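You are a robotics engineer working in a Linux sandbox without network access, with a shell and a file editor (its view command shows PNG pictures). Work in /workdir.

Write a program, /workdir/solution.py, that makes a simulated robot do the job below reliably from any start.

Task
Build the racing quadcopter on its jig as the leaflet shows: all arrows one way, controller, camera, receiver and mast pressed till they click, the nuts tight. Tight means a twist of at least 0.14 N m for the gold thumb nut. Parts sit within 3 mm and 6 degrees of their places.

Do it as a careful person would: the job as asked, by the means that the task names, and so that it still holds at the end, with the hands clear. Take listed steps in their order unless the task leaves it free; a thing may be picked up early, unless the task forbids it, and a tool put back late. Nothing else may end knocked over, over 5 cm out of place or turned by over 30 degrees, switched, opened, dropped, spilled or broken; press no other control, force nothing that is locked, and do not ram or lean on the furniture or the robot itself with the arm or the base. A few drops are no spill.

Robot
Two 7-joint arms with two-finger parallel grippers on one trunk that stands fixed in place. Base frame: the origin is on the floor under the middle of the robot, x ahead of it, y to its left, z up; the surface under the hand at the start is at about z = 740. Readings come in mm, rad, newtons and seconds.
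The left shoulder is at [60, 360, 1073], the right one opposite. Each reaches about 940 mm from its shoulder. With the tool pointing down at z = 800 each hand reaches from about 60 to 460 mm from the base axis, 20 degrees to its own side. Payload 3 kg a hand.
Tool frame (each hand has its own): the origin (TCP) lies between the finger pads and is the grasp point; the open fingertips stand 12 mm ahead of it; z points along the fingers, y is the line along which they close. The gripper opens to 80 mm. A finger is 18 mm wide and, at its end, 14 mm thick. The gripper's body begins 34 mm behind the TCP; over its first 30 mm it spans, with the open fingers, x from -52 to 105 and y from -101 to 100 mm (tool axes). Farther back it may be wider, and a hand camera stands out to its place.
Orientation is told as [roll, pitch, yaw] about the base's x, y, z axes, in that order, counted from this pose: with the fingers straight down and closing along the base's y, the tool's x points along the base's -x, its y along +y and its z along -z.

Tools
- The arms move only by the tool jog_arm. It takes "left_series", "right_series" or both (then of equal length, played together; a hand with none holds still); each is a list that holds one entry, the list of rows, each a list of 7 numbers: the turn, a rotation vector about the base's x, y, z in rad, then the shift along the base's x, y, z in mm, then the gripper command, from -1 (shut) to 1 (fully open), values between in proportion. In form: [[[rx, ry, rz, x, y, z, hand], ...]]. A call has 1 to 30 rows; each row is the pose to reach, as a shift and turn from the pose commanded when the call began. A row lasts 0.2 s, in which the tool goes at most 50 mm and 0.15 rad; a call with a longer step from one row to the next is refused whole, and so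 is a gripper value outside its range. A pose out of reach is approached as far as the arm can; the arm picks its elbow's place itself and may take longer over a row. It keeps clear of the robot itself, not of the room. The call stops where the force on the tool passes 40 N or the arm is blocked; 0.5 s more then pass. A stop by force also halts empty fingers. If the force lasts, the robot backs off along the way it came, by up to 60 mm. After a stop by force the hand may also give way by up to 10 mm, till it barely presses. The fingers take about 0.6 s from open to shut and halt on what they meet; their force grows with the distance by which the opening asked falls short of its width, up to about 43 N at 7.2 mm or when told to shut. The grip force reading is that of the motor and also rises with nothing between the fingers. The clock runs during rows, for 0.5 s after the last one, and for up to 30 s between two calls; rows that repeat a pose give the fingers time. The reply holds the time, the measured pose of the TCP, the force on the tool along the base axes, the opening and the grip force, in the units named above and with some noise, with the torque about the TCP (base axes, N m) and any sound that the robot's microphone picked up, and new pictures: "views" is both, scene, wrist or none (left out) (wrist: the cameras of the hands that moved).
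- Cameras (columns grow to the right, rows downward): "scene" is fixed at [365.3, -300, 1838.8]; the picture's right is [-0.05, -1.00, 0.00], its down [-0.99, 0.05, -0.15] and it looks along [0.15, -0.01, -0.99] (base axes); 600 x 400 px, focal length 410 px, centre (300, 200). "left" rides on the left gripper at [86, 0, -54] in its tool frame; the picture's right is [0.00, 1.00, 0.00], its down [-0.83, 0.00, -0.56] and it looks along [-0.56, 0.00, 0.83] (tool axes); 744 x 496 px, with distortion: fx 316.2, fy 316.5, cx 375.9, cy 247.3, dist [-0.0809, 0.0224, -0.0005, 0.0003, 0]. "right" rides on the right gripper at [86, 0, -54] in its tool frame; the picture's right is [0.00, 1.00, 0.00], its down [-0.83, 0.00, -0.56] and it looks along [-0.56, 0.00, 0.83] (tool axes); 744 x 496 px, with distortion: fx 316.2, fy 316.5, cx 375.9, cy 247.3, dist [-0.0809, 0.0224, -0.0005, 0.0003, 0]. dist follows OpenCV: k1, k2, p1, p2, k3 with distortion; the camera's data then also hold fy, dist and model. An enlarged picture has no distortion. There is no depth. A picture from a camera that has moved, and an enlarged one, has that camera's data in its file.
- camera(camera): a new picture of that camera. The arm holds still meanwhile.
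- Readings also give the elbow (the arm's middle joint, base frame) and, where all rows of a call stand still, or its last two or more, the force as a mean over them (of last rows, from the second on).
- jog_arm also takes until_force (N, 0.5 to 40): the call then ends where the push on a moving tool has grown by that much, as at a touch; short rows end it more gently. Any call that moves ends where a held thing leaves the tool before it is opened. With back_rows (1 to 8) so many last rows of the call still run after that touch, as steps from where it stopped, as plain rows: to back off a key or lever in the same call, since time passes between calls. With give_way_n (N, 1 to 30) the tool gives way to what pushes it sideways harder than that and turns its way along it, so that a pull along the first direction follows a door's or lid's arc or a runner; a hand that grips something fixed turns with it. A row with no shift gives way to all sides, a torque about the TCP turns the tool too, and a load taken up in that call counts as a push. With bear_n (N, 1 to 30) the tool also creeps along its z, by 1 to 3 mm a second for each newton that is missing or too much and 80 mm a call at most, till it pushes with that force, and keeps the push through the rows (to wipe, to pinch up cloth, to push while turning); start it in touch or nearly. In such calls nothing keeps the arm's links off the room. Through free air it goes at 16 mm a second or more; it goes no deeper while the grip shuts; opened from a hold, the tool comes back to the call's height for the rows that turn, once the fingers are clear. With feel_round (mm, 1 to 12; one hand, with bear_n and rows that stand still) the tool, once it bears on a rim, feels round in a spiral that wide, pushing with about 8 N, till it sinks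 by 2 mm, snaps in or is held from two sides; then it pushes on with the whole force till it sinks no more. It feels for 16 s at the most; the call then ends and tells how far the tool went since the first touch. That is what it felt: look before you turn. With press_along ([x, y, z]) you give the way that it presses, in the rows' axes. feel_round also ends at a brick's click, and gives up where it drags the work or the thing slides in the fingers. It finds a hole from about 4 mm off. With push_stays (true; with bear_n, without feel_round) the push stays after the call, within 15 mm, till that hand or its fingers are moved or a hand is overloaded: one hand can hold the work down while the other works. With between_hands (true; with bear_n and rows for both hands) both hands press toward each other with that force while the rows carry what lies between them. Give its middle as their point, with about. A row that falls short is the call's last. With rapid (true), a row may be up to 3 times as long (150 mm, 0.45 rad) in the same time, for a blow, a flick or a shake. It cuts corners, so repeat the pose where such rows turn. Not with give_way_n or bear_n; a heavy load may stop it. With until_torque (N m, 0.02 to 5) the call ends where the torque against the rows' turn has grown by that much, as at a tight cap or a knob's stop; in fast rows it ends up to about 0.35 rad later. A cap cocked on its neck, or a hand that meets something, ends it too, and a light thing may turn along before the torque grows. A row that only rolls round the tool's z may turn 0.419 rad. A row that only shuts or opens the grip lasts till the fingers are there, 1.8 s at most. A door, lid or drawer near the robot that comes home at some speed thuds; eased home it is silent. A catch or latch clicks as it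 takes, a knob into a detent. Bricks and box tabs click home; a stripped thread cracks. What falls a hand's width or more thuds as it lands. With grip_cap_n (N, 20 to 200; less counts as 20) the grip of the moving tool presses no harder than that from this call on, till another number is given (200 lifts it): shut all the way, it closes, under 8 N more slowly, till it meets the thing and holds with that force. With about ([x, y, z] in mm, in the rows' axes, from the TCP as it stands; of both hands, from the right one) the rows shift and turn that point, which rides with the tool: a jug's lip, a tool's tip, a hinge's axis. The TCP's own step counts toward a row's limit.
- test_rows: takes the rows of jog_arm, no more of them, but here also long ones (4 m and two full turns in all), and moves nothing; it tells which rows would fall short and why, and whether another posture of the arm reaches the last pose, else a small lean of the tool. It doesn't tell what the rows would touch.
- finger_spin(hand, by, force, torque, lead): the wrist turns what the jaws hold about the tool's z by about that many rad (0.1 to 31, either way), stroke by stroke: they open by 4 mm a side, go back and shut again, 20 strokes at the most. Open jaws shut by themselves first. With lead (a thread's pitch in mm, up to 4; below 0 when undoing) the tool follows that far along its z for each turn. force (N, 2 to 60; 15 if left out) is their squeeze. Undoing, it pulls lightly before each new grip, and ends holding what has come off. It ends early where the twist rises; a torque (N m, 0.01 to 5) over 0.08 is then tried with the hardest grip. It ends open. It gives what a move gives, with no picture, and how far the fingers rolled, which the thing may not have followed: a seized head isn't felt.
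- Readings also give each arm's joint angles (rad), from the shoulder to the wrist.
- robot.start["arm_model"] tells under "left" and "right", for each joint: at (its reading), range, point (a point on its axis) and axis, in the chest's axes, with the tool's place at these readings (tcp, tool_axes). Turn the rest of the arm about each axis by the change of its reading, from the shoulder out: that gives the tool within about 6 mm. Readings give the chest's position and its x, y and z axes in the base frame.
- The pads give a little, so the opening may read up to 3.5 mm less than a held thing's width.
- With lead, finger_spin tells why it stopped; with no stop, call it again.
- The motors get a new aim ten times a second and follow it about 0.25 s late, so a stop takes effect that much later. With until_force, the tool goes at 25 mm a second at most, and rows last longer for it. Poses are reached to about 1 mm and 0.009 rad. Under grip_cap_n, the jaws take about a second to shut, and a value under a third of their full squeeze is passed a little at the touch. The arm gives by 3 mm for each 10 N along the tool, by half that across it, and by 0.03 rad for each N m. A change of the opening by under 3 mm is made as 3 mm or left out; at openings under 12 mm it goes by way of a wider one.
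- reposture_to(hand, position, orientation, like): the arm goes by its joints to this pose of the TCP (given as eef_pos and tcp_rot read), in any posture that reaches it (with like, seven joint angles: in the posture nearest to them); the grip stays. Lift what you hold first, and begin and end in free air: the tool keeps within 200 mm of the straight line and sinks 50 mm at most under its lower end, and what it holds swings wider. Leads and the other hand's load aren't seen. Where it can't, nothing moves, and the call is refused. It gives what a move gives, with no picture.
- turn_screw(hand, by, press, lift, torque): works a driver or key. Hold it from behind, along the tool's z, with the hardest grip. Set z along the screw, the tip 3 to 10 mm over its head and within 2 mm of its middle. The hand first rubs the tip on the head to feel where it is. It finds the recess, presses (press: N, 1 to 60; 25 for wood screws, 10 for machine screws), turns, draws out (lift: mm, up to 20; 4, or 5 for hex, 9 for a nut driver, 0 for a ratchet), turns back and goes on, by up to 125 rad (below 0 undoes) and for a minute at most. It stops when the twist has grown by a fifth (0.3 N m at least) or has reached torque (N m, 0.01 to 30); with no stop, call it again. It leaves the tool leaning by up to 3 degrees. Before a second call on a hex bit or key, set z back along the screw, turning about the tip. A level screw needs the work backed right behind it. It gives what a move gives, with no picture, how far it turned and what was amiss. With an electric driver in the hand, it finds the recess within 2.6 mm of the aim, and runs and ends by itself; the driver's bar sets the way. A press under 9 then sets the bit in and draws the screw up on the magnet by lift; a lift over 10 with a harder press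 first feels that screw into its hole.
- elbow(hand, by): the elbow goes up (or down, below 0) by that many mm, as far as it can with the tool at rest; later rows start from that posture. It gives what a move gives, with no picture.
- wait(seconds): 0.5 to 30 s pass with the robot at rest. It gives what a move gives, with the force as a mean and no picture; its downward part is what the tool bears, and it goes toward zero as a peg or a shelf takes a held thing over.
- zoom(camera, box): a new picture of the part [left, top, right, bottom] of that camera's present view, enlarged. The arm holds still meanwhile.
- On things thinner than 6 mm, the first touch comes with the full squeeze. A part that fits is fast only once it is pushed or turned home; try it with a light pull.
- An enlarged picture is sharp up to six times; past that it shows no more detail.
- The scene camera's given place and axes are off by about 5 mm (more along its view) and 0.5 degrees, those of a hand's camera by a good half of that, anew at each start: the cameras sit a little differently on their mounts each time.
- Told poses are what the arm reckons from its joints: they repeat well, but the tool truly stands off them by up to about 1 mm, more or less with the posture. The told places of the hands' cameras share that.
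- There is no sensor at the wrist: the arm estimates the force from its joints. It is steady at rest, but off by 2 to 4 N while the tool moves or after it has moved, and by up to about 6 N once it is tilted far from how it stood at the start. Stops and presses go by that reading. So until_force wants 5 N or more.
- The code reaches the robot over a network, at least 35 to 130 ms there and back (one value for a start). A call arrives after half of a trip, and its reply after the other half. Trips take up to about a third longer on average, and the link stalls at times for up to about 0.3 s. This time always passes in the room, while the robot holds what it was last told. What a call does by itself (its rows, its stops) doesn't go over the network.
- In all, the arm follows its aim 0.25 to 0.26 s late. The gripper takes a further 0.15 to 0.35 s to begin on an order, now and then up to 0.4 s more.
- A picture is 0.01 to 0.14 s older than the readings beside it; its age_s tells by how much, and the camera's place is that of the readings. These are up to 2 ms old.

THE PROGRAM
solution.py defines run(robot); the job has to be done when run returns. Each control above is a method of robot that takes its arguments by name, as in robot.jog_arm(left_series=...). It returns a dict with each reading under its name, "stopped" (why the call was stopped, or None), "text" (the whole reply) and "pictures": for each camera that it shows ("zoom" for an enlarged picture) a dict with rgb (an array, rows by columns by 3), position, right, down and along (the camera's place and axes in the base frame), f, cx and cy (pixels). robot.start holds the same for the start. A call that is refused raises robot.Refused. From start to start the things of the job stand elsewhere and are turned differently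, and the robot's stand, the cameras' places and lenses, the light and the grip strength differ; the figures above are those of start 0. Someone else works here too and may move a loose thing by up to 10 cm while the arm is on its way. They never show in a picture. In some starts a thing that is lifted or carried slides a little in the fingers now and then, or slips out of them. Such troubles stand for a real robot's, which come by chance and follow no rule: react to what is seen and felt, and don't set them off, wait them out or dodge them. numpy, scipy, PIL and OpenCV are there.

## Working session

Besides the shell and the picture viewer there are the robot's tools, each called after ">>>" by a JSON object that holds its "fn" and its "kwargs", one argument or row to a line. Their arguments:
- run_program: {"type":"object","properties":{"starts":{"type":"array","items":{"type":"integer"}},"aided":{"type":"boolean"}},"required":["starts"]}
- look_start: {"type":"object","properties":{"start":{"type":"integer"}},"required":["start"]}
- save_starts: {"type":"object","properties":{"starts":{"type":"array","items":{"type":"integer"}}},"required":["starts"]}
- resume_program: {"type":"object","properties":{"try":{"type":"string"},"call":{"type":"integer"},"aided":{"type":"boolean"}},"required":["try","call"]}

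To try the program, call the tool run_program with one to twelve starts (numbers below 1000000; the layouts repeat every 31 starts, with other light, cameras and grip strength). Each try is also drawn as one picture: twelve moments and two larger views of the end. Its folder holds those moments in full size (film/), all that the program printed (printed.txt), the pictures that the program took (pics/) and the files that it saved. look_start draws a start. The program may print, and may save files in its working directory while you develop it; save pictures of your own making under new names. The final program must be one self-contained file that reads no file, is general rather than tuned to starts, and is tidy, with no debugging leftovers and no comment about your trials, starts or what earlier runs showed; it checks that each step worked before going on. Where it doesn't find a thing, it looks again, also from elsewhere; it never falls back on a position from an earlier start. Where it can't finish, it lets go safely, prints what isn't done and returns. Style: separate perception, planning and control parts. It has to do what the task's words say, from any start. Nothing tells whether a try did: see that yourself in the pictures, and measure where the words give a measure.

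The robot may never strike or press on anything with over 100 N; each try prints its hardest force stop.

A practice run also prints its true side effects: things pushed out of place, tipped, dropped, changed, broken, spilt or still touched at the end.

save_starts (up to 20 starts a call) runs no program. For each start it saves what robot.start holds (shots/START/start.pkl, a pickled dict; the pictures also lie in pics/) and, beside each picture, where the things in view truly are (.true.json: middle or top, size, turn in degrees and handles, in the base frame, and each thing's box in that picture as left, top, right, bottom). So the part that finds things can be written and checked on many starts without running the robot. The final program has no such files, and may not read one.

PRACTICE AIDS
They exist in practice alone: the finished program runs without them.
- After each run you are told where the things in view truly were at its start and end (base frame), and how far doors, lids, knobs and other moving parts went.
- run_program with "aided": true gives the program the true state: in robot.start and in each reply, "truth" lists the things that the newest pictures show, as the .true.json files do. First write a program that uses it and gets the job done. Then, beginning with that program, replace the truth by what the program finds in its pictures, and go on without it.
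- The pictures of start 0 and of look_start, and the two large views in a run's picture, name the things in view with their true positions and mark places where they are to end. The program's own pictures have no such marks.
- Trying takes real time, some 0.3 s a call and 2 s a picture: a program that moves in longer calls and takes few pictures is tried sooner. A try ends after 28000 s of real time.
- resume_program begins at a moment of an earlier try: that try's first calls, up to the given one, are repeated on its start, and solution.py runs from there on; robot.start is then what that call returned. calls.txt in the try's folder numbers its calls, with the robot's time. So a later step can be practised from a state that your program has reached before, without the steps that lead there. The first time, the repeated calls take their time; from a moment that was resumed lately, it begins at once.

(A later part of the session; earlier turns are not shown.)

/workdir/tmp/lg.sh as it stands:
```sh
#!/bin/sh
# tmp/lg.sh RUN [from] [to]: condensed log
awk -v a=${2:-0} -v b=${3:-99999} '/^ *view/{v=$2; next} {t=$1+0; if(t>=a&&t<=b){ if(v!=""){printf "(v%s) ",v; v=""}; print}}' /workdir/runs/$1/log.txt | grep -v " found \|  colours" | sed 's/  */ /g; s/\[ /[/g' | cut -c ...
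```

>>> {"fn": "run_program", "kwargs": {
  "starts": [154,155,156,157,158,159,160,161,162,163,164,165],
  "aided": true
}}

```text
start 154: the program ran to its end; ended at 958 s after 742 calls; force stops 0; side effects: none; picture: runs/029_start154/film.png
truly, at the start (base frame, mm): bottom plate middle [671.0, 251.0, 775.0], turned -1.0 degrees; orange motor arm middle [652.0, -341.0, 757.0], turned -86.0 degrees; orange motor arm middle [445.0, -275.0, 757.0], turned 95.0 degrees; white motor arm middle [544.0, -322.0, 757.0], turned -65.0 degrees; white motor arm middle [722.0, -330.0, 757.0], turned -85.0 degrees; grey deck plate middle [452.0, -80.0, 751.0], turned 127.0 degrees; blue power board middle [655.0, -460.0, 744.0], turned 20.0 degrees; purple standoff middle [822.0, 154.0, 755.0], turned 109.0 degrees; purple standoff middle [908.0, 145.0, 755.0], turned -2.0 degrees; purple standoff middle [596.0, -24.0, 761.0], turned 144.0 degrees; purple standoff middle [459.0, 37.0, 755.0], turned -176.0 degrees; top plate middle [614.0, 112.0, 758.0], turned -172.0 degrees; red flight controller middle [556.0, -440.0, 745.0], turned 64.0 degrees; yellow nose camera middle [366.0, -354.0, 749.0], turned 48.0 degrees; green tail receiver middle [449.0, -469.0, 748.0], turned -28.0 degrees; white compass mast middle [798.0, 210.0, 762.0], turned 63.0 degrees
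truly, at the end (base frame, mm): bottom plate middle [650.0, -122.0, 784.0], turned -90.0 degrees; orange motor arm middle [705.0, -191.0, 778.0], turned -45.0 degrees; orange motor arm middle [597.0, -192.0, 778.0], turned -135.0 degrees; white motor arm middle [596.0, -48.0, 778.0], turned 135.0 degrees; white motor arm middle [705.0, -48.0, 778.0], turned 44.0 degrees; grey deck plate middle [650.0, -122.0, 777.0], turned -90.0 degrees; blue power board middle [650.0, -115.0, 774.0], turned -90.0 degrees; purple standoff middle [672.0, -80.0, 784.0], turned 137.0 degrees; purple standoff middle [673.0, -160.0, 784.0], turned 36.0 degrees; purple standoff middle [629.0, -80.0, 784.0], turned 52.0 degrees; purple standoff middle [629.0, -160.0, 784.0], turned -143.0 degrees; top plate middle [615.0, 112.0, 758.0], turned -172.0 degrees; red flight controller middle [650.0, -120.0, 784.0], turned -90.0 degrees; yellow nose camera middle [651.0, -185.0, 781.0], turned -90.0 degrees; green tail receiver middle [650.0, -53.0, 777.0], turned -89.0 degrees; white compass mast middle [475.0, 95.0, 762.0], turned 62.0 degrees
259 no entry bottom plate 3.5
912 bumped top plate [-0.03  0.32  2.14]
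923 bumped top plate [-0.46  0.5   2.13]
Stopped: the top plate cannot be reached. Not fitted: top plate, nut, nut, nut, nut, mast.

start 155: the program ran to its end; ended at 1499 s after 734 calls; force stops 0; side effects: none; picture: runs/029_start155/film.png
truly, at the start (base frame, mm): bottom plate middle [865.0, 10.0, 773.0], turned 122.0 degrees; orange motor arm middle [596.0, -559.0, 757.0], turned -65.0 degrees; orange motor arm middle [382.0, -407.0, 757.0], turned -124.0 degrees; white motor arm middle [409.0, -530.0, 757.0], turned -24.0 degrees; white motor arm middle [699.0, -591.0, 757.0], turned -85.0 degrees; grey deck plate middle [447.0, -219.0, 751.0], turned -172.0 degrees; blue power board middle [828.0, -591.0, 744.0], turned 133.0 degrees; purple standoff middle [801.0, -192.0, 755.0], turned -158.0 degrees; purple standoff middle [438.0, -151.0, 755.0], turned -21.0 degrees; purple standoff middle [390.0, 27.0, 755.0], turned 102.0 degrees; purple standoff middle [500.0, 17.0, 755.0], turned 179.0 degrees; top plate middle [466.0, -50.0, 755.0], turned 0.0 degrees; red flight controller middle [480.0, -612.0, 745.0], turned -83.0 degrees; yellow nose camera middle [644.0, -673.0, 749.0], turned 120.0 degrees; green tail receiver middle [514.0, -682.0, 748.0], turned 31.0 degrees; white compass mast middle [706.0, 87.0, 762.0], turned 77.0 degrees
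truly, at the end (base frame, mm): bottom plate middle [650.0, -322.0, 784.0], turned -90.0 degrees; orange motor arm middle [704.0, -392.0, 778.0], turned -45.0 degrees; orange motor arm middle [598.0, -393.0, 778.0], turned -133.0 degrees; white motor arm middle [597.0, -248.0, 778.0], turned 135.0 degrees; white motor arm middle [705.0, -249.0, 778.0], turned 44.0 degrees; grey deck plate middle [650.0, -322.0, 777.0], turned -90.0 degrees; blue power board middle [650.0, -315.0, 774.0], turned -91.0 degrees; purple standoff middle [672.0, -360.0, 784.0], turned -75.0 degrees; purple standoff middle [628.0, -360.0, 784.0], turned 22.0 degrees; purple standoff middle [629.0, -280.0, 784.0], turned 11.0 degrees; top plate middle [651.0, -322.0, 805.0], turned -90.0 degrees; red flight controller middle [650.0, -320.0, 784.0], turned -91.0 degrees; yellow nose camera middle [650.0, -385.0, 781.0], turned -90.0 degrees; green tail receiver middle [650.0, -253.0, 777.0], turned -90.0 degrees; white compass mast middle [651.0, -320.0, 824.0], turned -69.0 degrees; gold thumb nut middle [672.0, -360.0, 808.0], turned 97.0 degrees
696 no entry nut 10.3
714 felt nut [-2.25  0.04  5.23] stopped in row 2 (right hand): it sank and bears again, or is held from two sides; the commanded pose is now the measured one

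start 156: the program ran to its end; ended at 1739 s after 887 calls; force stops 0; side effects: none; picture: runs/029_start156/film.png
truly, at the start (base frame, mm): bottom plate middle [825.0, 179.0, 770.0], turned 144.0 degrees; orange motor arm middle [359.0, -214.0, 757.0], turned -55.0 degrees; orange motor arm middle [464.0, -323.0, 757.0], turned -80.0 degrees; white motor arm middle [561.0, -378.0, 757.0], turned -90.0 degrees; white motor arm middle [661.0, -405.0, 757.0], turned 32.0 degrees; grey deck plate middle [578.0, -121.0, 757.0], turned 81.0 degrees; blue power board middle [401.0, -439.0, 744.0], turned -81.0 degrees; purple standoff middle [664.0, -33.0, 761.0], turned -117.0 degrees; purple standoff middle [599.0, 277.0, 755.0], turned -172.0 degrees; purple standoff middle [466.0, -28.0, 755.0], turned -2.0 degrees; purple standoff middle [773.0, 25.0, 755.0], turned 172.0 degrees; top plate middle [435.0, 260.0, 746.0], turned 129.0 degrees; red flight controller middle [796.0, -397.0, 745.0], turned -171.0 degrees; yellow nose camera middle [652.0, -489.0, 749.0], turned -28.0 degrees; green tail receiver middle [761.0, -289.0, 748.0], turned 29.0 degrees; white compass mast middle [703.0, 280.0, 762.0], turned 96.0 degrees
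truly, at the end (base frame, mm): bottom plate middle [650.0, -123.0, 784.0], turned -90.0 degrees; orange motor arm middle [598.0, -194.0, 778.0], turned -132.0 degrees; orange motor arm middle [704.0, -192.0, 778.0], turned -45.0 degrees; white motor arm middle [704.0, -48.0, 778.0], turned 45.0 degrees; white motor arm middle [596.0, -48.0, 778.0], turned 136.0 degrees; grey deck plate middle [650.0, -123.0, 777.0], turned -90.0 degrees; blue power board middle [650.0, -116.0, 774.0], turned -90.0 degrees; purple standoff middle [672.0, -80.0, 784.0], turned -165.0 degrees; purple standoff middle [629.0, -80.0, 784.0], turned 123.0 degrees; purple standoff middle [628.0, -160.0, 784.0], turned -161.0 degrees; top plate middle [651.0, -123.0, 805.0], turned -90.0 degrees; red flight controller middle [650.0, -121.0, 784.0], turned -90.0 degrees; green tail receiver middle [650.0, -53.0, 777.0], turned -90.0 degrees; white compass mast middle [651.0, -120.0, 824.0], turned 99.0 degrees; gold thumb nut middle [672.0, -160.0, 808.0], turned -98.0 degrees; gold thumb nut middle [628.0, -80.0, 808.0], turned -44.0 degrees
108 not there bottom plate [827. 175. 765.]
198 dropped bottom plate [537. -56. 814.]
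828 dropped top plate [582.  83. 835.]
893 no entry nut 10.0
912 felt nut [-1.91  0.22  5.62] stopped in row 2 (right hand): it sank and bears again, or is held from two sides; the commanded pose is now the measured one
1095 no entry nut 9.4
1109 felt nut [-2.37  0.95  5.29] stopped in row 2 (right hand): it sank and bears again, or is held from two sides; the commanded pose is now the measured one
1302 no entry nut 9.9
1504 no entry nut 9.7

start 157: the program ran to its end; ended at 1790 s after 967 calls; force stops 0; side effects: none; picture: runs/029_start157/film.png
truly, at the start (base frame, mm): bottom plate middle [745.0, 18.0, 781.0], turned -90.0 degrees; orange motor arm middle [426.0, -169.0, 757.0], turned -72.0 degrees; orange motor arm middle [496.0, -457.0, 757.0], turned 94.0 degrees; white motor arm middle [555.0, -448.0, 757.0], turned -91.0 degrees; white motor arm middle [745.0, -483.0, 757.0], turned -87.0 degrees; grey deck plate middle [516.0, 82.0, 759.0], turned -180.0 degrees; blue power board middle [916.0, -490.0, 744.0], turned -67.0 degrees; purple standoff middle [747.0, 143.0, 755.0], turned 77.0 degrees; purple standoff middle [351.0, -177.0, 755.0], turned 100.0 degrees; purple standoff middle [489.0, -33.0, 755.0], turned -43.0 degrees; purple standoff middle [676.0, -82.0, 755.0], turned 86.0 degrees; top plate middle [650.0, 18.0, 761.0], turned -90.0 degrees; red flight controller middle [637.0, -459.0, 745.0], turned 106.0 degrees; yellow nose camera middle [673.0, -564.0, 749.0], turned 10.0 degrees; green tail receiver middle [351.0, -344.0, 748.0], turned 111.0 degrees; white compass mast middle [848.0, 129.0, 762.0], turned -22.0 degrees
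truly, at the end (base frame, mm): bottom plate middle [650.0, -222.0, 784.0], turned -90.0 degrees; orange motor arm middle [705.0, -291.0, 778.0], turned -44.0 degrees; orange motor arm middle [597.0, -292.0, 778.0], turned -135.0 degrees; white motor arm middle [704.0, -148.0, 778.0], turned 45.0 degrees; white motor arm middle [597.0, -147.0, 778.0], turned 134.0 degrees; grey deck plate middle [650.0, -222.0, 777.0], turned -90.0 degrees; blue power board middle [650.0, -215.0, 774.0], turned -89.0 degrees; purple standoff middle [629.0, -180.0, 784.0], turned 46.0 degrees; purple standoff middle [628.0, -260.0, 784.0], turned 169.0 degrees; purple standoff middle [672.0, -260.0, 784.0], turned 80.0 degrees; top plate middle [651.0, -223.0, 805.0], turned -90.0 degrees; red flight controller middle [650.0, -220.0, 784.0], turned -89.0 degrees; yellow nose camera middle [651.0, -285.0, 781.0], turned -90.0 degrees; green tail receiver middle [650.0, -152.0, 777.0], turned -89.0 degrees; white compass mast middle [651.0, -220.0, 824.0], turned -32.0 degrees; gold thumb nut middle [628.0, -260.0, 808.0], turned -95.0 degrees
442 dropped deck plate [ 507. -168.  897.]
528 dropped controller [ 637. -459.  785.]
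918 no entry nut 9.7
1108 no entry nut 10.3
1122 felt nut [-3.21 -0.22  6.03] stopped in row 2 (right hand): it sank and bears again, or is held from two sides; the commanded pose is now the measured one
1304 no entry nut 10.3
1320 felt nut [-2.72 -0.24  5.44] stopped in row 2 (right hand): it sank and bears again, or is held from two sides; the commanded pose is now the measured one
1503 no entry nut 7.9
1519 felt nut [-2.72  0.08  6.38] stopped in row 2 (right hand): it sank and bears again, or is held from two sides; the commanded pose is now the measured one
1519 no entry nut 6.4
1534 felt nut [-2.09  0.62  6.31] stopped in row 2 (right hand): it sank and bears again, or is held from two sides; the commanded pose is now the measured one
1534 no entry nut 6.3
1550 felt nut [-2.24  0.16  6.53] stopped in row 2 (right hand): it sank and bears again, or is held from two sides; the commanded pose is now the measured one
1550 no entry nut 6.5
1581 no entry nut 10.5
1596 felt nut [-2.6  -0.35  6.  ] stopped in row 2 (right hand): it sank and bears again, or is held from two sides; the commanded pose is now the measured one

start 158: the program ran to its end; ended at 1732 s after 958 calls; force stops 0; side effects: none; picture: runs/029_start158/film.png
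truly, at the start (base frame, mm): bottom plate middle [740.0, 97.0, 781.0], turned -99.0 degrees; orange motor arm middle [719.0, -382.0, 757.0], turned 82.0 degrees; orange motor arm middle [594.0, -390.0, 757.0], turned -66.0 degrees; white motor arm middle [726.0, -267.0, 757.0], turned -173.0 degrees; white motor arm middle [430.0, -363.0, 757.0], turned 49.0 degrees; grey deck plate middle [430.0, 96.0, 751.0], turned 107.0 degrees; blue power board middle [461.0, -477.0, 744.0], turned 71.0 degrees; purple standoff middle [505.0, -41.0, 755.0], turned -50.0 degrees; purple standoff middle [842.0, 271.0, 755.0], turned -135.0 degrees; purple standoff middle [713.0, -167.0, 761.0], turned 45.0 degrees; purple standoff middle [430.0, 287.0, 755.0], turned -129.0 degrees; top plate middle [466.0, -153.0, 749.0], turned -172.0 degrees; red flight controller middle [822.0, -391.0, 745.0], turned 92.0 degrees; yellow nose camera middle [415.0, -244.0, 749.0], turned -47.0 degrees; green tail receiver middle [717.0, -483.0, 748.0], turned 168.0 degrees; white compass mast middle [784.0, 241.0, 762.0], turned -154.0 degrees
truly, at the end (base frame, mm): bottom plate middle [650.0, -123.0, 784.0], turned -90.0 degrees; orange motor arm middle [598.0, -193.0, 778.0], turned -133.0 degrees; orange motor arm middle [705.0, -192.0, 778.0], turned -44.0 degrees; white motor arm middle [704.0, -48.0, 778.0], turned 46.0 degrees; white motor arm middle [596.0, -48.0, 778.0], turned 135.0 degrees; grey deck plate middle [650.0, -123.0, 777.0], turned -90.0 degrees; blue power board middle [650.0, -116.0, 774.0], turned -89.0 degrees; purple standoff middle [629.0, -160.0, 784.0], turned -17.0 degrees; purple standoff middle [672.0, -80.0, 784.0], turned -87.0 degrees; purple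 standoff middle [628.0, -80.0, 784.0], turned 149.0 degrees; top plate middle [650.0, -123.0, 805.0], turned -90.0 degrees; red flight controller middle [650.0, -120.0, 784.0], turned -90.0 degrees; green tail receiver middle [650.0, -53.0, 777.0], turned -90.0 degrees; white compass mast middle [650.0, -120.0, 824.0], turned -155.0 degrees; gold thumb nut middle [672.0, -160.0, 808.0], turned 59.0 degrees; gold thumb nut middle [628.0, -160.0, 808.0], turned -92.0 degrees
198 dropped bottom plate [354.  54. 787.]
281 dropped orange arm [ 434. -110.  831.]
366 not there white arm [ 429. -364.  757.]
510 dropped power board [ 462. -473.  767.]
895 no entry nut 10.1
910 felt nut [-2.73 -0.11  5.58] stopped in row 2 (right hand): it sank and bears again, or is held from two sides; the commanded pose is now the measured one
1091 no entry nut 10.1
1104 felt nut [-2.67  0.83  5.7 ] stopped in row 2 (right hand): it sank and bears again, or is held from two sides; the commanded pose is now the measured one
1320 no entry nut 9.7
1332 felt nut [-1.8  -1.49  5.88] stopped in row 2 (right hand): it sank and bears again, or is held from two sides; the commanded pose is now the measured one

start 159: the program ran to its end; ended at 1725 s after 868 calls; force stops 0; side effects: none; picture: runs/029_start159/film.png
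truly, at the start (base frame, mm): bottom plate middle [478.0, -3.0, 766.0], turned -88.0 degrees; orange motor arm middle [651.0, -376.0, 757.0], turned -89.0 degrees; orange motor arm middle [361.0, -248.0, 757.0], turned -45.0 degrees; white motor arm middle [839.0, -435.0, 757.0], turned -87.0 degrees; white motor arm middle [742.0, -364.0, 757.0], turned -60.0 degrees; grey deck plate middle [515.0, 199.0, 761.0], turned -166.0 degrees; blue power board middle [370.0, -402.0, 744.0], turned -13.0 degrees; purple standoff middle [673.0, 287.0, 755.0], turned -105.0 degrees; purple standoff middle [832.0, 199.0, 755.0], turned 99.0 degrees; purple standoff middle [781.0, 208.0, 755.0], turned 43.0 degrees; purple standoff middle [616.0, -141.0, 761.0], turned -114.0 degrees; top plate middle [669.0, 60.0, 760.0], turned 83.0 degrees; red flight controller middle [588.0, -332.0, 745.0], turned -179.0 degrees; yellow nose camera middle [436.0, -503.0, 749.0], turned 149.0 degrees; green tail receiver middle [483.0, -438.0, 748.0], turned -106.0 degrees; white compass mast middle [737.0, 268.0, 762.0], turned -112.0 degrees
truly, at the end (base frame, mm): bottom plate middle [650.0, -123.0, 784.0], turned -90.0 degrees; orange motor arm middle [705.0, -191.0, 778.0], turned -44.0 degrees; orange motor arm middle [598.0, -193.0, 778.0], turned -133.0 degrees; white motor arm middle [596.0, -48.0, 778.0], turned 135.0 degrees; white motor arm middle [704.0, -48.0, 778.0], turned 45.0 degrees; grey deck plate middle [650.0, -122.0, 777.0], turned -90.0 degrees; blue power board middle [650.0, -115.0, 774.0], turned -90.0 degrees; purple standoff middle [628.0, -80.0, 784.0], turned -155.0 degrees; purple standoff middle [672.0, -80.0, 784.0], turned 175.0 degrees; purple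 standoff middle [629.0, -160.0, 784.0], turned -43.0 degrees; top plate middle [651.0, -123.0, 805.0], turned -90.0 degrees; red flight controller middle [651.0, -120.0, 784.0], turned -90.0 degrees; green tail receiver middle [650.0, -53.0, 777.0], turned -89.0 degrees; white compass mast middle [651.0, -120.0, 824.0], turned -105.0 degrees; gold thumb nut middle [628.0, -160.0, 808.0], turned 97.0 degrees; gold thumb nut middle [672.0, -160.0, 808.0], turned -180.0 degrees
177 not there orange arm [ 652. -376.  755.]
852 no entry nut 9.6
870 felt nut [-1.81 -0.27  4.34] stopped in row 2 (right hand): it sank and bears again, or is held from two sides; the commanded pose is now the measured one
1059 no entry nut 9.9
1073 felt nut [-2.29 -0.29  5.39] stopped in row 2 (right hand): it sank and bears again, or is held from two sides; the commanded pose is now the measured one
1256 no entry nut 10.5
1272 felt nut [-2.46  0.65  5.76] stopped in row 2 (right hand): it sank and bears again, or is held from two sides; the commanded pose is now the measured one
1477 no entry nut 9.7
1492 felt nut [ 0.41 -0.69  4.46] stopped in row 2 (right hand): it sank and bears again, or is held from two sides; the commanded pose is now the measured one

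start 160: the program ran to its end; ended at 1661 s after 890 calls; force stops 0; side effects: none; picture: runs/029_start160/film.png
truly, at the start (base frame, mm): bottom plate middle [759.0, 110.0, 781.0], turned -87.0 degrees; orange motor arm middle [818.0, -416.0, 757.0], turned -11.0 degrees; orange motor arm middle [361.0, -232.0, 757.0], turned -104.0 degrees; white motor arm middle [598.0, -356.0, 757.0], turned -104.0 degrees; white motor arm middle [691.0, -322.0, 757.0], turned -115.0 degrees; grey deck plate middle [586.0, 39.0, 765.0], turned -59.0 degrees; blue power board middle [579.0, -479.0, 744.0], turned -176.0 degrees; purple standoff middle [566.0, 288.0, 755.0], turned 31.0 degrees; purple standoff middle [769.0, 225.0, 755.0], turned 170.0 degrees; purple standoff middle [411.0, 96.0, 755.0], turned -177.0 degrees; purple standoff middle [383.0, -72.0, 755.0], turned -3.0 degrees; top plate middle [511.0, -153.0, 750.0], turned 34.0 degrees; red flight controller middle [693.0, -446.0, 745.0], turned -56.0 degrees; yellow nose camera middle [459.0, -336.0, 749.0], turned -79.0 degrees; green tail receiver middle [428.0, -469.0, 748.0], turned 23.0 degrees; white compass mast middle [893.0, 301.0, 762.0], turned -37.0 degrees
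truly, at the end (base frame, mm): bottom plate middle [650.0, -122.0, 784.0], turned -90.0 degrees; orange motor arm middle [704.0, -192.0, 778.0], turned -45.0 degrees; orange motor arm middle [598.0, -193.0, 778.0], turned -133.0 degrees; white motor arm middle [596.0, -48.0, 778.0], turned 135.0 degrees; white motor arm middle [705.0, -48.0, 778.0], turned 44.0 degrees; grey deck plate middle [650.0, -122.0, 777.0], turned -90.0 degrees; blue power board middle [651.0, -116.0, 774.0], turned -90.0 degrees; purple standoff middle [628.0, -80.0, 784.0], turned 54.0 degrees; purple standoff middle [672.0, -80.0, 784.0], turned -157.0 degrees; purple standoff middle [628.0, -160.0, 784.0], turned -159.0 degrees; top plate middle [650.0, -122.0, 805.0], turned -90.0 degrees; red flight controller middle [651.0, -120.0, 784.0], turned -90.0 degrees; green tail receiver middle [650.0, -53.0, 777.0], turned -90.0 degrees; white compass mast middle [650.0, -120.0, 824.0], turned -95.0 degrees; gold thumb nut middle [628.0, -160.0, 808.0], turned -99.0 degrees; gold thumb nut middle [672.0, -80.0, 808.0], turned -58.0 degrees
98 not there nut [ 793. -120.  746.]
820 no entry nut 10.2
835 felt nut [-2.52 -0.65  5.29] stopped in row 2 (right hand): it sank and bears again, or is held from two sides; the commanded pose is now the measured one
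1012 no entry nut 10.5
1028 felt nut [-3.04  0.29  6.16] stopped in row 2 (right hand): it sank and bears again, or is held from two sides; the commanded pose is now the measured one
1209 no entry nut 10.6
1424 no entry nut 9.6
1439 felt nut [-2.05  0.29  5.68] stopped in row 2 (right hand): it sank and bears again, or is held from two sides; the commanded pose is now the measured one

start 161: the program ran to its end; ended at 1776 s after 942 calls; force stops 0; side effects: none; picture: runs/029_start161/film.png
truly, at the start (base frame, mm): bottom plate middle [735.0, 103.0, 781.0], turned -94.0 degrees; orange motor arm middle [646.0, -367.0, 757.0], turned -81.0 degrees; orange motor arm middle [436.0, -325.0, 757.0], turned -63.0 degrees; white motor arm middle [516.0, -333.0, 757.0], turned -89.0 degrees; white motor arm middle [707.0, -340.0, 757.0], turned -91.0 degrees; grey deck plate middle [518.0, -128.0, 756.0], turned -134.0 degrees; blue power board middle [902.0, -404.0, 744.0], turned 159.0 degrees; purple standoff middle [678.0, -95.0, 761.0], turned 27.0 degrees; purple standoff middle [804.0, 180.0, 755.0], turned -161.0 degrees; purple standoff middle [872.0, 182.0, 755.0], turned -15.0 degrees; purple standoff middle [405.0, 81.0, 755.0], turned 112.0 degrees; top plate middle [609.0, 114.0, 761.0], turned 50.0 degrees; red flight controller middle [548.0, -484.0, 745.0], turned -12.0 degrees; yellow nose camera middle [758.0, -326.0, 749.0], turned -162.0 degrees; green tail receiver middle [675.0, -505.0, 748.0], turned 20.0 degrees; white compass mast middle [823.0, 270.0, 762.0], turned -22.0 degrees
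truly, at the end (base frame, mm): bottom plate middle [650.0, -122.0, 784.0], turned -90.0 degrees; orange motor arm middle [704.0, -192.0, 778.0], turned -45.0 degrees; orange motor arm middle [598.0, -193.0, 778.0], turned -133.0 degrees; white motor arm middle [596.0, -47.0, 778.0], turned 135.0 degrees; white motor arm middle [704.0, -48.0, 778.0], turned 44.0 degrees; grey deck plate middle [651.0, -123.0, 777.0], turned -90.0 degrees; blue power board middle [651.0, -115.0, 774.0], turned -90.0 degrees; purple standoff middle [673.0, -160.0, 784.0], turned 28.0 degrees; purple standoff middle [672.0, -80.0, 784.0], turned -115.0 degrees; purple standoff middle [629.0, -80.0, 784.0], turned -55.0 degrees; purple standoff middle [629.0, -160.0, 784.0], turned 158.0 degrees; top plate middle [651.0, -122.0, 805.0], turned -90.0 degrees; red flight controller middle [651.0, -120.0, 784.0], turned -90.0 degrees; green tail receiver middle [651.0, -53.0, 777.0], turned -90.0 degrees; white compass mast middle [651.0, -120.0, 824.0], turned -14.0 degrees; gold thumb nut middle [672.0, -160.0, 808.0], turned 127.0 degrees
929 no entry nut 10.1
945 felt nut [-2.35 -0.98  5.8 ] stopped in row 2 (right hand): it sank and bears again, or is held from two sides; the commanded pose is now the measured one
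1148 no entry nut 9.6
1164 felt nut [-2.41 -0.16  5.77] stopped in row 2 (right hand): it sank and bears again, or is held from two sides; the commanded pose is now the measured one
1348 no entry nut 10.1
1540 no entry nut 10.0
1554 felt nut [-2.69  0.36  5.93] stopped in row 2 (right hand): it sank and bears again, or is held from two sides; the commanded pose is now the measured one

start 162: the program ran to its end; ended at 951 s after 699 calls; force stops 7, the hardest at 58 N; side effects: none; picture: runs/029_start162/film.png
truly, at the start (base frame, mm): bottom plate middle [733.0, 102.0, 781.0], turned -103.0 degrees; orange motor arm middle [645.0, -350.0, 757.0], turned -90.0 degrees; orange motor arm middle [542.0, -450.0, 757.0], turned 139.0 degrees; white motor arm middle [447.0, -227.0, 757.0], turned 93.0 degrees; white motor arm middle [695.0, -317.0, 757.0], turned 87.0 degrees; grey deck plate middle [454.0, 219.0, 751.0], turned -63.0 degrees; blue power board middle [901.0, -459.0, 744.0], turned 127.0 degrees; purple standoff middle [451.0, 73.0, 755.0], turned -19.0 degrees; purple standoff middle [504.0, -8.0, 755.0], turned 147.0 degrees; purple standoff middle [606.0, -63.0, 761.0], turned 104.0 degrees; purple standoff middle [512.0, -101.0, 755.0], turned 46.0 degrees; top plate middle [617.0, 82.0, 761.0], turned 105.0 degrees; red flight controller middle [781.0, -305.0, 745.0], turned -119.0 degrees; yellow nose camera middle [712.0, -474.0, 749.0], turned -162.0 degrees; green tail receiver middle [386.0, -277.0, 748.0], turned -92.0 degrees; white compass mast middle [863.0, 201.0, 762.0], turned -96.0 degrees
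truly, at the end (base frame, mm): bottom plate middle [647.0, -252.0, 777.0], turned -92.0 degrees; orange motor arm middle [698.0, -322.0, 763.0], turned -48.0 degrees; orange motor arm middle [592.0, -319.0, 763.0], turned -135.0 degrees; white motor arm middle [594.0, -176.0, 778.0], turned 133.0 degrees; white motor arm middle [706.0, -180.0, 777.0], turned 42.0 degrees; grey deck plate middle [647.0, -252.0, 772.0], turned -91.0 degrees; blue power board middle [648.0, -245.0, 770.0], turned -91.0 degrees; purple standoff middle [624.0, -289.0, 773.0], turned 144.0 degrees; top plate middle [647.0, -256.0, 799.0], turned -92.0 degrees; red flight controller middle [648.0, -251.0, 779.0], turned -91.0 degrees; yellow nose camera middle [646.0, -315.0, 766.0], turned -92.0 degrees; white compass mast middle [863.0, 201.0, 762.0], turned -96.0 degrees; gold thumb nut middle [538.0, -296.0, 746.0], turned 97.0 degrees; gold thumb nut middle [766.0, -458.0, 746.0], turned -177.0 degrees; gold thumb nut middle [668.0, -293.0, 797.0], turned 52.0 degrees; gold thumb nut middle [353.0, 82.0, 746.0], turned -124.0 degrees
754 no entry nut 9.4
775 felt nut [-1.16  0.48  4.95] stopped in row 2 (right hand): it sank and bears again, or is held from two sides; the commanded pose is now the measured one
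894 no entry nut 13.6
895 dropped nut [ 671. -162.  830.]
919 travel right stopped (right hand): the force on the tool passed its limit at 45 N (the readings are from after the stop); the commanded pose is now the measured one [ 676. -283.  810.] [ 661. -305.  765.]
922 travel right stopped (right hand): the force on the tool passed its limit at 40 N (the readings are from after the stop); the commanded pose is now the measured one [ 675. -296.  806.] [ 660. -306.  765.]
924 travel right stopped (right hand): the force on the tool passed its limit at 54 N (the readings are from after the stop); the commanded pose is now the measured one [ 657. -298.  805.] [ 626. -306.  765.]
927 travel right True [ 649. -299.  804.] [ 625. -306.  765.]
930 travel right True [ 659. -299.  803.] [ 661. -305.  765.]
932 travel right stopped (right hand): the force on the tool passed its limit at 42 N (the readings are from after the stop); the commanded pose is now the measured one [ 661. -300.  804.] [ 660. -306.  765.]
935 travel right stopped (right hand): the force on the tool passed its limit at 58 N (the readings are from after the stop); the commanded pose is now the measured one [ 652. -300.  804.] [ 626. -306.  765.]
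938 travel right stopped (right hand): the force on the tool passed its limit at 51 N (the readings are from after the stop); the commanded pose is now the measured one [ 645. -300.  804.] [ 625. -306.  765.]
940 travel right stopped (right hand): the force on the tool passed its limit at 42 N (the readings are from after the stop); the commanded pose is now the measured one [ 662. -284.  827.] [ 672. -161.  839.]
Stopped: there is no place to set the nut down. Not fitted: nut, nut, nut, nut, mast.

start 163: the program ran to its end; ended at 1753 s after 1122 calls; force stops 18, the hardest at 64 N; side effects: none; picture: runs/029_start163/film.png
truly, at the start (base frame, mm): bottom plate middle [578.0, 182.0, 775.0], turned -2.0 degrees; orange motor arm middle [655.0, -339.0, 757.0], turned -28.0 degrees; orange motor arm middle [445.0, -112.0, 757.0], turned 161.0 degrees; white motor arm middle [416.0, -283.0, 757.0], turned -92.0 degrees; white motor arm middle [525.0, -371.0, 757.0], turned -106.0 degrees; grey deck plate middle [432.0, 241.0, 751.0], turned -92.0 degrees; blue power board middle [876.0, -460.0, 744.0], turned 36.0 degrees; purple standoff middle [920.0, 204.0, 755.0], turned 137.0 degrees; purple standoff middle [789.0, -143.0, 755.0], turned -98.0 degrees; purple standoff middle [595.0, 297.0, 755.0], turned -136.0 degrees; purple standoff middle [645.0, 5.0, 761.0], turned 18.0 degrees; top plate middle [535.0, 25.0, 755.0], turned -134.0 degrees; red flight controller middle [781.0, -207.0, 745.0], turned 12.0 degrees; yellow nose camera middle [572.0, -479.0, 749.0], turned 76.0 degrees; green tail receiver middle [631.0, -440.0, 748.0], turned 106.0 degrees; white compass mast middle [851.0, 181.0, 762.0], turned 172.0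 degrees
truly, at the end (base frame, mm): bottom plate middle [713.0, -67.0, 786.0], turned -127.0 degrees; orange motor arm middle [714.0, -154.0, 776.0], turned -82.0 degrees; orange motor arm middle [628.0, -92.0, 780.0], turned -170.0 degrees; white motor arm middle [800.0, -39.0, 780.0], turned 9.0 degrees; white motor arm middle [717.0, 25.0, 783.0], turned 95.0 degrees; grey deck plate middle [712.0, -67.0, 779.0], turned -127.0 degrees; blue power board middle [717.0, -61.0, 776.0], turned -127.0 degrees; purple standoff middle [756.0, -46.0, 786.0], turned 89.0 degrees; purple standoff middle [708.0, -111.0, 784.0], turned 136.0 degrees; purple standoff middle [721.0, -20.0, 787.0], turned -123.0 degrees; purple standoff middle [673.0, -84.0, 786.0], turned 15.0 degrees; top plate middle [713.0, -68.0, 807.0], turned -127.0 degrees; red flight controller middle [714.0, -65.0, 786.0], turned -126.0 degrees; yellow nose camera middle [675.0, -118.0, 781.0], turned -127.0 degrees; green tail receiver middle [754.0, -11.0, 781.0], turned -126.0 degrees; white compass mast middle [851.0, 181.0, 762.0], turned 172.0 degrees
is now the measured one [ 500. -109.  799.] [ 483. -106.  766.]
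1472 travel right stopped (right hand): the force on the tool passed its limit at 45 N (the readings are from after the stop); the commanded pose is now the measured one [ 500. -119.  799.] [ 483. -140.  766.]
1474 travel right stopped (right hand): the force on the tool passed its limit at 60 N (the readings are from after the stop); the commanded pose is now the measured one [ 497. -128.  799.] [ 483. -141.  766.]
1482 travel right stopped (right hand): the force on the tool passed its limit at 50 N (the readings are from after the stop); the commanded pose is now the measured one [510. -98. 799.] [ 480. -105.  763.]
1484 travel right stopped (right hand): the force on the tool passed its limit at 46 N (the readings are from after the stop); the commanded pose is now the measured one [504. -97. 799.] [ 480. -105.  763.]
1486 travel right stopped (right hand): the force on the tool passed its limit at 43 N (the readings are from after the stop); the commanded pose is now the measured one [ 501. -112.  799.] [ 480. -140.  763.]
1489 travel right stopped (right hand): the force on the tool passed its limit at 45 N (the readings are from after the stop); the commanded pose is now the measured one [ 500. -118.  799.] [ 480. -140.  763.]
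1491 travel right stopped (right hand): the force on the tool passed its limit at 45 N (the readings are from after the stop); the commanded pose is now the measured one [ 499. -111.  799.] [ 480. -105.  763.]
1493 travel right stopped (right hand): the force on the tool passed its limit at 44 N (the readings are from after the stop); the commanded pose is now the measured one [ 499. -106.  799.] [ 480. -105.  763.]
1495 travel right stopped (right hand): the force on the tool passed its limit at 54 N (the readings are from after the stop); the commanded pose is now the measured one [ 499. -118.  799.] [ 480. -140.  763.]
1498 travel right stopped (right hand): the force on the tool passed its limit at 45 N (the readings are from after the stop); the commanded pose is now the measured one [ 498. -122.  799.] [ 480. -140.  763.]
1500 dropped nut [ 535. -109.  815.]
1522 dropped nut [ 506. -168.  839.]
1544 dropped nut [ 464. -144.  846.]
1566 dropped nut [ 499. -137.  857.]
1626 no entry nut 5.0
1626 dropped nut [668. -75. 832.]
1658 no entry nut 9.8
1735 no entry nut -5.8
1736 dropped nut [632. -79. 828.]
Stopped: the nut cannot be reached. Not fitted: nut, mast.

start 164: the program ran to its end; ended at 1357 s after 831 calls; force stops 0; side effects: none; picture: runs/029_start164/film.png
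truly, at the start (base frame, mm): bottom plate middle [759.0, -4.0, 781.0], turned -93.0 degrees; orange motor arm middle [642.0, -433.0, 757.0], turned 87.0 degrees; orange motor arm middle [425.0, -447.0, 757.0], turned 158.0 degrees; white motor arm middle [560.0, -459.0, 757.0], turned -87.0 degrees; white motor arm middle [696.0, -453.0, 757.0], turned -91.0 degrees; grey deck plate middle [525.0, 45.0, 766.0], turned 172.0 degrees; blue power board middle [754.0, -388.0, 744.0], turned 91.0 degrees; purple standoff middle [468.0, -17.0, 755.0], turned 90.0 degrees; purple standoff middle [600.0, 177.0, 755.0], turned 148.0 degrees; purple standoff middle [772.0, -121.0, 746.0], turned -89.0 degrees; purple standoff middle [393.0, -107.0, 755.0], turned -35.0 degrees; top plate middle [667.0, -22.0, 761.0], turned 86.0 degrees; red flight controller middle [720.0, -573.0, 745.0], turned -68.0 degrees; yellow nose camera middle [937.0, -480.0, 749.0], turned -55.0 degrees; green tail receiver middle [526.0, -570.0, 748.0], turned -39.0 degrees; white compass mast middle [430.0, 173.0, 762.0], turned -121.0 degrees
truly, at the end (base frame, mm): bottom plate middle [650.0, -222.0, 784.0], turned -90.0 degrees; orange motor arm middle [597.0, -292.0, 778.0], turned -134.0 degrees; orange motor arm middle [704.0, -291.0, 778.0], turned -44.0 degrees; white motor arm middle [596.0, -147.0, 778.0], turned 135.0 degrees; white motor arm middle [704.0, -148.0, 778.0], turned 45.0 degrees; grey deck plate middle [650.0, -222.0, 777.0], turned -90.0 degrees; blue power board middle [650.0, -215.0, 774.0], turned -90.0 degrees; purple standoff middle [629.0, -180.0, 784.0], turned -177.0 degrees; purple standoff middle [628.0, -260.0, 784.0], turned 4.0 degrees; top plate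 middle [650.0, -222.0, 805.0], turned -90.0 degrees; red flight controller middle [650.0, -220.0, 784.0], turned -90.0 degrees; yellow nose camera middle [650.0, -285.0, 781.0], turned -91.0 degrees; green tail receiver middle [650.0, -153.0, 777.0], turned -90.0 degrees; gold thumb nut middle [628.0, -260.0, 808.0], turned -146.0 degrees; gold thumb nut middle [851.0, -518.0, 746.0], turned -40.0 degrees; gold thumb nut middle [672.0, -260.0, 808.0], turned 48.0 degrees
95 not there standoff [ 772. -122.  746.]
630 not there nut [ 804. -480.  757.]
960 no entry nut 10.4
975 felt nut [-2.29 -0.77  6.1 ] stopped in row 2 (right hand): it sank and bears again, or is held from two sides; the commanded pose is now the measured one
1164 no entry nut 10.7
1181 felt nut [-2.56  0.56  6.05] stopped in row 2 (right hand): it sank and bears again, or is held from two sides; the commanded pose is now the measured one
Stopped: the nut cannot be reached. Not fitted: nut, nut, mast.

start 165: the program ran to its end; ended at 1671 s after 848 calls; force stops 0; side effects: none; picture: runs/029_start165/film.png
truly, at the start (base frame, mm): bottom plate middle [457.0, 97.0, 779.0], turned -99.0 degrees; orange motor arm middle [708.0, -297.0, 757.0], turned -9.0 degrees; orange motor arm middle [529.0, -359.0, 757.0], turned -88.0 degrees; white motor arm middle [608.0, -340.0, 757.0], turned -90.0 degrees; white motor arm middle [421.0, -323.0, 757.0], turned -120.0 degrees; grey deck plate middle [430.0, -91.0, 751.0], turned 122.0 degrees; blue power board middle [785.0, -199.0, 744.0], turned 59.0 degrees; purple standoff middle [657.0, -41.0, 761.0], turned -111.0 degrees; purple standoff middle [726.0, 248.0, 749.0], turned 2.0 degrees; purple standoff middle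 [636.0, 243.0, 761.0], turned 8.0 degrees; purple standoff middle [616.0, -79.0, 761.0], turned 146.0 degrees; top plate middle [853.0, 219.0, 752.0], turned -111.0 degrees; red flight controller middle [772.0, -399.0, 745.0], turned 3.0 degrees; yellow nose camera middle [417.0, -217.0, 749.0], turned -120.0 degrees; green tail receiver middle [468.0, -434.0, 748.0], turned -172.0 degrees; white compass mast middle [428.0, 250.0, 762.0], turned 43.0 degrees
truly, at the end (base frame, mm): bottom plate middle [650.0, -122.0, 784.0], turned -90.0 degrees; orange motor arm middle [704.0, -192.0, 778.0], turned -45.0 degrees; orange motor arm middle [598.0, -194.0, 778.0], turned -133.0 degrees; white motor arm middle [703.0, -47.0, 778.0], turned 46.0 degrees; white motor arm middle [596.0, -48.0, 778.0], turned 135.0 degrees; grey deck plate middle [651.0, -123.0, 777.0], turned -90.0 degrees; blue power board middle [651.0, -116.0, 774.0], turned -90.0 degrees; purple standoff middle [628.0, -160.0, 784.0], turned -87.0 degrees; purple standoff middle [629.0, -80.0, 784.0], turned 82.0 degrees; purple standoff middle [673.0, -80.0, 784.0], turned 27.0 degrees; purple standoff middle [673.0, -160.0, 784.0], turned 114.0 degrees; top plate middle [650.0, -123.0, 805.0], turned -90.0 degrees; red flight controller middle [651.0, -120.0, 784.0], turned -90.0 degrees; green tail receiver middle [650.0, -53.0, 777.0], turned -90.0 degrees; white compass mast middle [650.0, -120.0, 824.0], turned 30.0 degrees; gold thumb nut middle [672.0, -80.0, 808.0], turned 75.0 degrees
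815 no entry nut 10.4
836 felt nut [-0.07 -1.52  5.83] stopped in row 2 (right hand): it sank and bears again, or is held from two sides; the commanded pose is now the measured one
1027 no entry nut 10.2
1042 felt nut [-0.68  0.11  5.45] stopped in row 2 (right hand): it sank and bears again, or is held from two sides; the commanded pose is now the measured one
1225 no entry nut 10.3
1239 felt nut [-1.86 -0.77  6.26] stopped in row 2 (right hand): it sank and bears again, or is held from two sides; the commanded pose is now the measured one
1239 no entry nut 6.3
1258 felt nut [-2.08 -3.04  4.73] stopped in row 2 (right hand): it sank and bears again, or is held from two sides; the commanded pose is now the measured one
1470 no entry nut 10.0
```

```bash
cd /workdir && W=210 tmp/lg.sh 029_start162 735 900; echo; W=150 tmp/lg.sh 029_start163 800 1480 | grep -v "close\|inspect\|take\|gripped\|held" | head -60
```

```text
(v94) 735.3 close nut 0.89 0.71 0.9
 735.3 close nut 0.51 0.34 166.5
 735.3 inspect nut 0.89 [-1.11 0.71 2.88 0.91 0.18 0.31]
 736.5 take nut right direct [0. 0. 8.] 0.5 [790.77 -81.13 758.04] 0 9 702
 741.2 gripped 19.8 20.2
(v95) 743.1 held nut 0.81 [0.5 -0.01 0.24 0.35 -0.24 -0.01] 0.83 [-0.26 -0.1 0.71 0.82 -0.59 0. ]
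(v96) 747.2 held nut 0.82 [-0.17 -0.03 0.2 0.04 0.26 0. ] 0.85 [-1.08 -0.09 0.82 0.27 0.14 -0.01]
 747.2 build 0.83 [1.72 0.26 0.14 -0.02 0.03 0.09]
 753.5 down [0.15 0.19 9.44 0.14 0.03 0. ] [-0.7 -0.1 0.4]
 753.5 no entry nut 9.4
(v97) 755.8 held nut 0.51 [-1.29 -0.02 -0.08 0.02 -0.22 -0. ] 0.92 [-0.35 0.08 0.1 -0.52 9.42 -0.01]
 755.8 build 0.86 [1.73 0.05 0.29 -0.05 0.01 0.09]
 775.3 felt nut [-1.16 0.48 4.95] stopped in row 2 (right hand): it sank and bears again, or is held from two sides; the commanded pose is now the measured one
 775.3 down [0. 0. 4.95 -0.21 -0.22 -0.18] [-2.3 -2.6 0.4]
 838.0 spun [671.8 -159.9 825. ] None
 884.2 spun [671.1 -161.6 831.2] it turns too hard, or the strokes slip, at about 0.18 N m
 887.2 spun [671.1 -161.6 831.2] the jaws are shut, and hold nothing
 889.3 spun [671.1 -161.6 831.2] the jaws are shut, and hold nothing
 891.3 spun [671.1 -161.6 831.2] the jaws are shut, and hold nothing
 893.4 spun [671.1 -161.6 831.2] the jaws are shut, and hold nothing
 894.2 no entry nut 13.6
 894.9 dropped nut [671. -162. 830.]
 894.9 find again nut [671. -162. 741.]

 835.8 build 0.72 [0.59 0.33 0.2 -0.01 0.01 0.01]
 843.4 down [-0.1 -0. 0.27 -0.03 -0.05 0.06] [0.7 1.4 4.1]
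(v97) 846.9 build 0.79 [0.65 0.08 0.38 0. -0.02 -0.05]
 846.9 seated? standoff 0.88 [-0.49 -0.04 0.69 -0.14 -0.04 0.76]
 846.9 SEATED standoff
 867.5 build 0.75 [0.7 0.85 0.59 0.02 -0.01 -0.07]
 873.3 down [0.16 0.47 -0.15 -0.07 -0.01 -0.02] [-0.3 2. 7.8]
(v101) 876.8 build 0.82 [0.38 0.85 0.66 0.02 -0. -0.11]
 876.8 seated? top plate 0.9 [0.25 0.42 -0.02 -0.03 -0.06 0.13]
(v103) 884.0 build 0.77 [0.31 0.31 0.33 0.01 0.02 -0.01]
 884.0 seated? top plate 0.88 [0.07 0.58 -0.01 -0.4 -0.39 -0.04]
 884.0 SEATED top plate
 901.2 build 0.83 [1.13 1. 0.39 -0.08 -0.02 0.03]
 905.5 down [0.05 -0.74 10.25 0.07 0.38 -0. ] [0.9 1.3 -1.7]
 905.5 no entry nut 10.3
 907.7 build 0.82 [1.29 0.96 0.44 -0.07 -0.03 0.04]
 923.4 down [0. 0. 6.31 0.23 -0.51 -0.23] [2.3 4.8 -0.1]
 923.4 no entry nut 6.3
 925.8 build 0.88 [1.22 0.58 0.26 0.01 -0.02 0.08]
 941.5 down [0. 0. 6.96 0.16 -0.84 -0.34] [3.3 3.2 0.1]
 941.5 no entry nut 7.0
 944.0 build 0.82 [1.28 0.15 0.14 -0.06 -0.03 -0.09]
 960.2 down [0. 0. 6.61 0.12 0.03 -0.06] [1.6 5.1 0.3]
 960.2 no entry nut 6.6
 964.5 set down nut [480.19 -75.07 739.63] 0 0
 989.6 build 0.85 [1.05 0.07 0.25 0. 0.01 0.09]
 993.6 down [0.27 0.52 10.33 -0.06 -0.1 -0. ] [-0.3 3.6 1. ]
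 993.6 no entry nut 10.3
 995.8 build 0.84 [1.09 0.08 0.42 -0.02 -0. 0.1 ]
1008.7 down [0. 0. 5.62 -0.05 -0.09 0.28] [2.2 2. 2.1]
1069.4 spun [672.7 -159.6 818.7] None
1129.1 spun [672.1 -159.4 816.5] None
1172.1 spun [672.3 -159.7 815.7] the twist at the wrist rose to the torque asked for
1175.3 SEATED nut
1191.2 build 0.81 [0.93 0.05 0.59 -0. 0.06 0.07]
1199.8 down [-0.18 0.32 6.06 -0.18 -0.11 -0.06] [-0.6 3. 1.1]
1260.4 spun [628.6 -159.6 821.3] None
1320.5 spun [628.7 -160.3 818.5] None
1364.0 spun [628.5 -160.1 817.6] the twist at the wrist rose to the torque asked for
1366.3 SEATED nut
1383.6 build 0.74 [1.16 0.91 0.15 0. 0.01 0.31]
1391.4 down [-0.33 -0.11 6.97 -0.1 0.41 -0.11] [0.5 2.6 1.9]
1391.4 no entry nut 7.0
1393.8 build 0.82 [1.19 0.65 0.43 0.05 0. 0.4 ]
1401.1 down [-1.36 -0.02 5.34 -0.09 0.06 0.11] [0.9 2.5 0.4]
1422.0 spun [660. -78. 831.9] the grip shut on nothing
1424.0 spun [660. -78. 831.9] the jaws are shut, and hold nothing
1426.1 spun [660. -78. 831.9] the jaws are shut, and hold nothing
1428.2 spun [660. -78. 831.9] the jaws are shut, and hold nothing
1430.2 spun [660. -78. 831.9] the jaws are shut, and hold nothing
1432.3 spun [660. -78. 831.9] the jaws are shut, and hold nothing
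1433.0 no entry nut 15.3
1433.8 dropped nut [660. -78. 831.]
1433.8 find again nut [660. -78. 740.]
(v124) 1443.2 stock gone [] missing ['nut']
1443.2 tidy nut [673. -79. 812.]
1457.7 travel right stopped (right hand): the force on the tool passed its limit at 40 N (the readings are from after the stop); the commanded pose is
1460.2 travel right stopped (right hand): the force on the tool passed its limit at 44 N (the readings are from after the stop); the commanded pose is
1462.5 travel right stopped (right hand): the force on the tool passed its limit at 50 N (the readings are from after the stop); the commanded pose is
1464.9 travel right stopped (right hand): the force on the tool passed its limit at 64 N (the readings are from after the stop); the commanded pose is
```

```bash
cd /workdir && export OMP_NUM_THREADS=1 && W=170 tmp/lg.sh 029_start163 1365 1425 | head -20; echo; grep -h "held nut" runs/021_start*/log.txt | cut -c1-150 | head -8; echo;  grep -h -A2 "held nut" runs/021_start*/log.txt | grep down | head; cat tmp/vs.py | head -30; python3 tmp/vs.py 029_start162 94 95 96 97
```

```text
(v117) 1366.3 SEATED nut
(v118) 1371.2 close nut 0.9 0.71 0.5
1371.2 close nut 0.52 0.36 167.6
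1371.2 inspect nut 0.9 [-0.46 -0.65 0.9 -0.72 -0.31 0.08]
1372.5 take nut right direct [0. 0. 8.] 0.0 [481.11 -254.5 757.39] 1 -1 364
1376.9 gripped 19.8 20.2
(v119) 1378.8 held nut 0.78 [1.33 0.13 0.69 -0.15 -0.47 -0.05] 0.84 [-0.01 0.16 1.55 -0.32 -1.21 -0.01]
(v120) 1383.6 held nut 0.78 [-0.11 -0.02 0.16 -0.04 0.09 0.01] 0.85 [-1.55 0.01 1.12 -0.23 -0.43 -0.02]
1383.6 build 0.74 [1.16 0.91 0.15 0. 0.01 0.31]
1391.4 down [-0.33 -0.11 6.97 -0.1 0.41 -0.11] [0.5 2.6 1.9]
1391.4 no entry nut 7.0
(v121) 1393.8 held nut 0.27 [-0.21 -0.27 -0.05 -0.05 0.25 -0. ] 0.95 [0.83 -0.13 -0.59 0.51 22.6 -0.02]
1393.8 build 0.82 [1.19 0.65 0.43 0.05 0. 0.4 ]
1401.1 down [-1.36 -0.02 5.34 -0.09 0.06 0.11] [0.9 2.5 0.4]
1422.0 spun [660. -78. 831.9] the grip shut on nothing
1424.0 spun [660. -78. 831.9] the jaws are shut, and hold nothing

  82.8   held nut 0.74 [ 0.49  0.2  -0.43 -0.19  0.28  0.1 ] 0.77 [ 1.57  0.12 -1.2  -0.11  0.67  0.03]
  87.3   held nut 0.77 [ 0.66 -0.03 -0.42 -0.07  0.14  0.05] 0.78 [ 0.93 -0.05 -0.62 -0.09  0.25  0.06]
 132.3   held nut 0.74 [ 0.49  0.06 -0.69  0.01 -0.22 -0.02] 0.75 [ 0.97  0.1  -1.03 -0.21 -0.   -0.01]
 136.7   held nut 0.79 [ 0.48  0.03 -0.28 -0.13  0.35  0.06] 0.79 [ 0.62  0.06 -0.38 -0.29  0.44  0.01]
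 833.8   held nut 0.74 [-0.49  0.07  0.19  0.   -0.49  0.01] 0.75 [-1.09  0.14  0.56 -0.18 -1.29  0.08]
 839.8   held nut 0.7 [-0.06 -0.12  0.1  -0.03 -0.22  0.01] 0.73 [-0.82 -0.02  0.57 -0.29 -0.92 -0.03]
 861.2   held nut 0.69 [-1.4  -0.04  0.12  0.1  -0.54 -0.02] 0.75 [-3.09  0.26  1.16 -1.05 -2.18 -0.05]
 865.6   held nut 0.78 [-0.12  0.03  0.11 -0.05 -0.43 -0.  ] 0.78 [-0.8   0.08  0.53 -0.35 -1.06  0.07]

  87.3 set down nut [ 479.83 -255.52  740.08] -15 9
 136.7 set down nut [ 589.83 -375.52  740.08] -15 3
 845.7   down [ 0.54 -0.13  4.01  0.06 -0.23  0.28] [1.  2.2 0.6]
 871.6   down [ 0.47 -0.07  4.09 -0.14 -0.11  0.12] [1.3 2.7 0.2]
 897.1   down [ 0.12 -0.21  4.26  0.17  0.11 -0.06] [ 0.2  2.4 -0.3]
 925.4   down [ 1.06 -0.17  4.    0.3  -0.25 -0.12] [ 1.8  3.5 -0.5]
 840.4   down [ 0.09  0.23  7.1   0.07  0.19 -0.01] [ 2.3 -0.4 -1.7]
 849.3   down [ 0.79 -0.13  3.27 -0.03 -0.   -0.07] [ 2.9 -1.6 -2.6]
 877.9   down [ 0.83  0.28  4.04  0.14 -0.07 -0.  ] [ 0.7  0.1 -2.3]
 907.3   down [-0.62 -0.06  8.03  0.    0.07 -0.06] [ 0.7  0.7 -3.2]
exec(open('/workdir/tmp/load.py').read())
a=[x for x in sys.argv[1:] if x!='-n']; vshow(a[0],[int(x) for x in a[1:]],cols=2 if len(a)-1 in(2,4) else 3,over='-n' not in sys.argv)
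```

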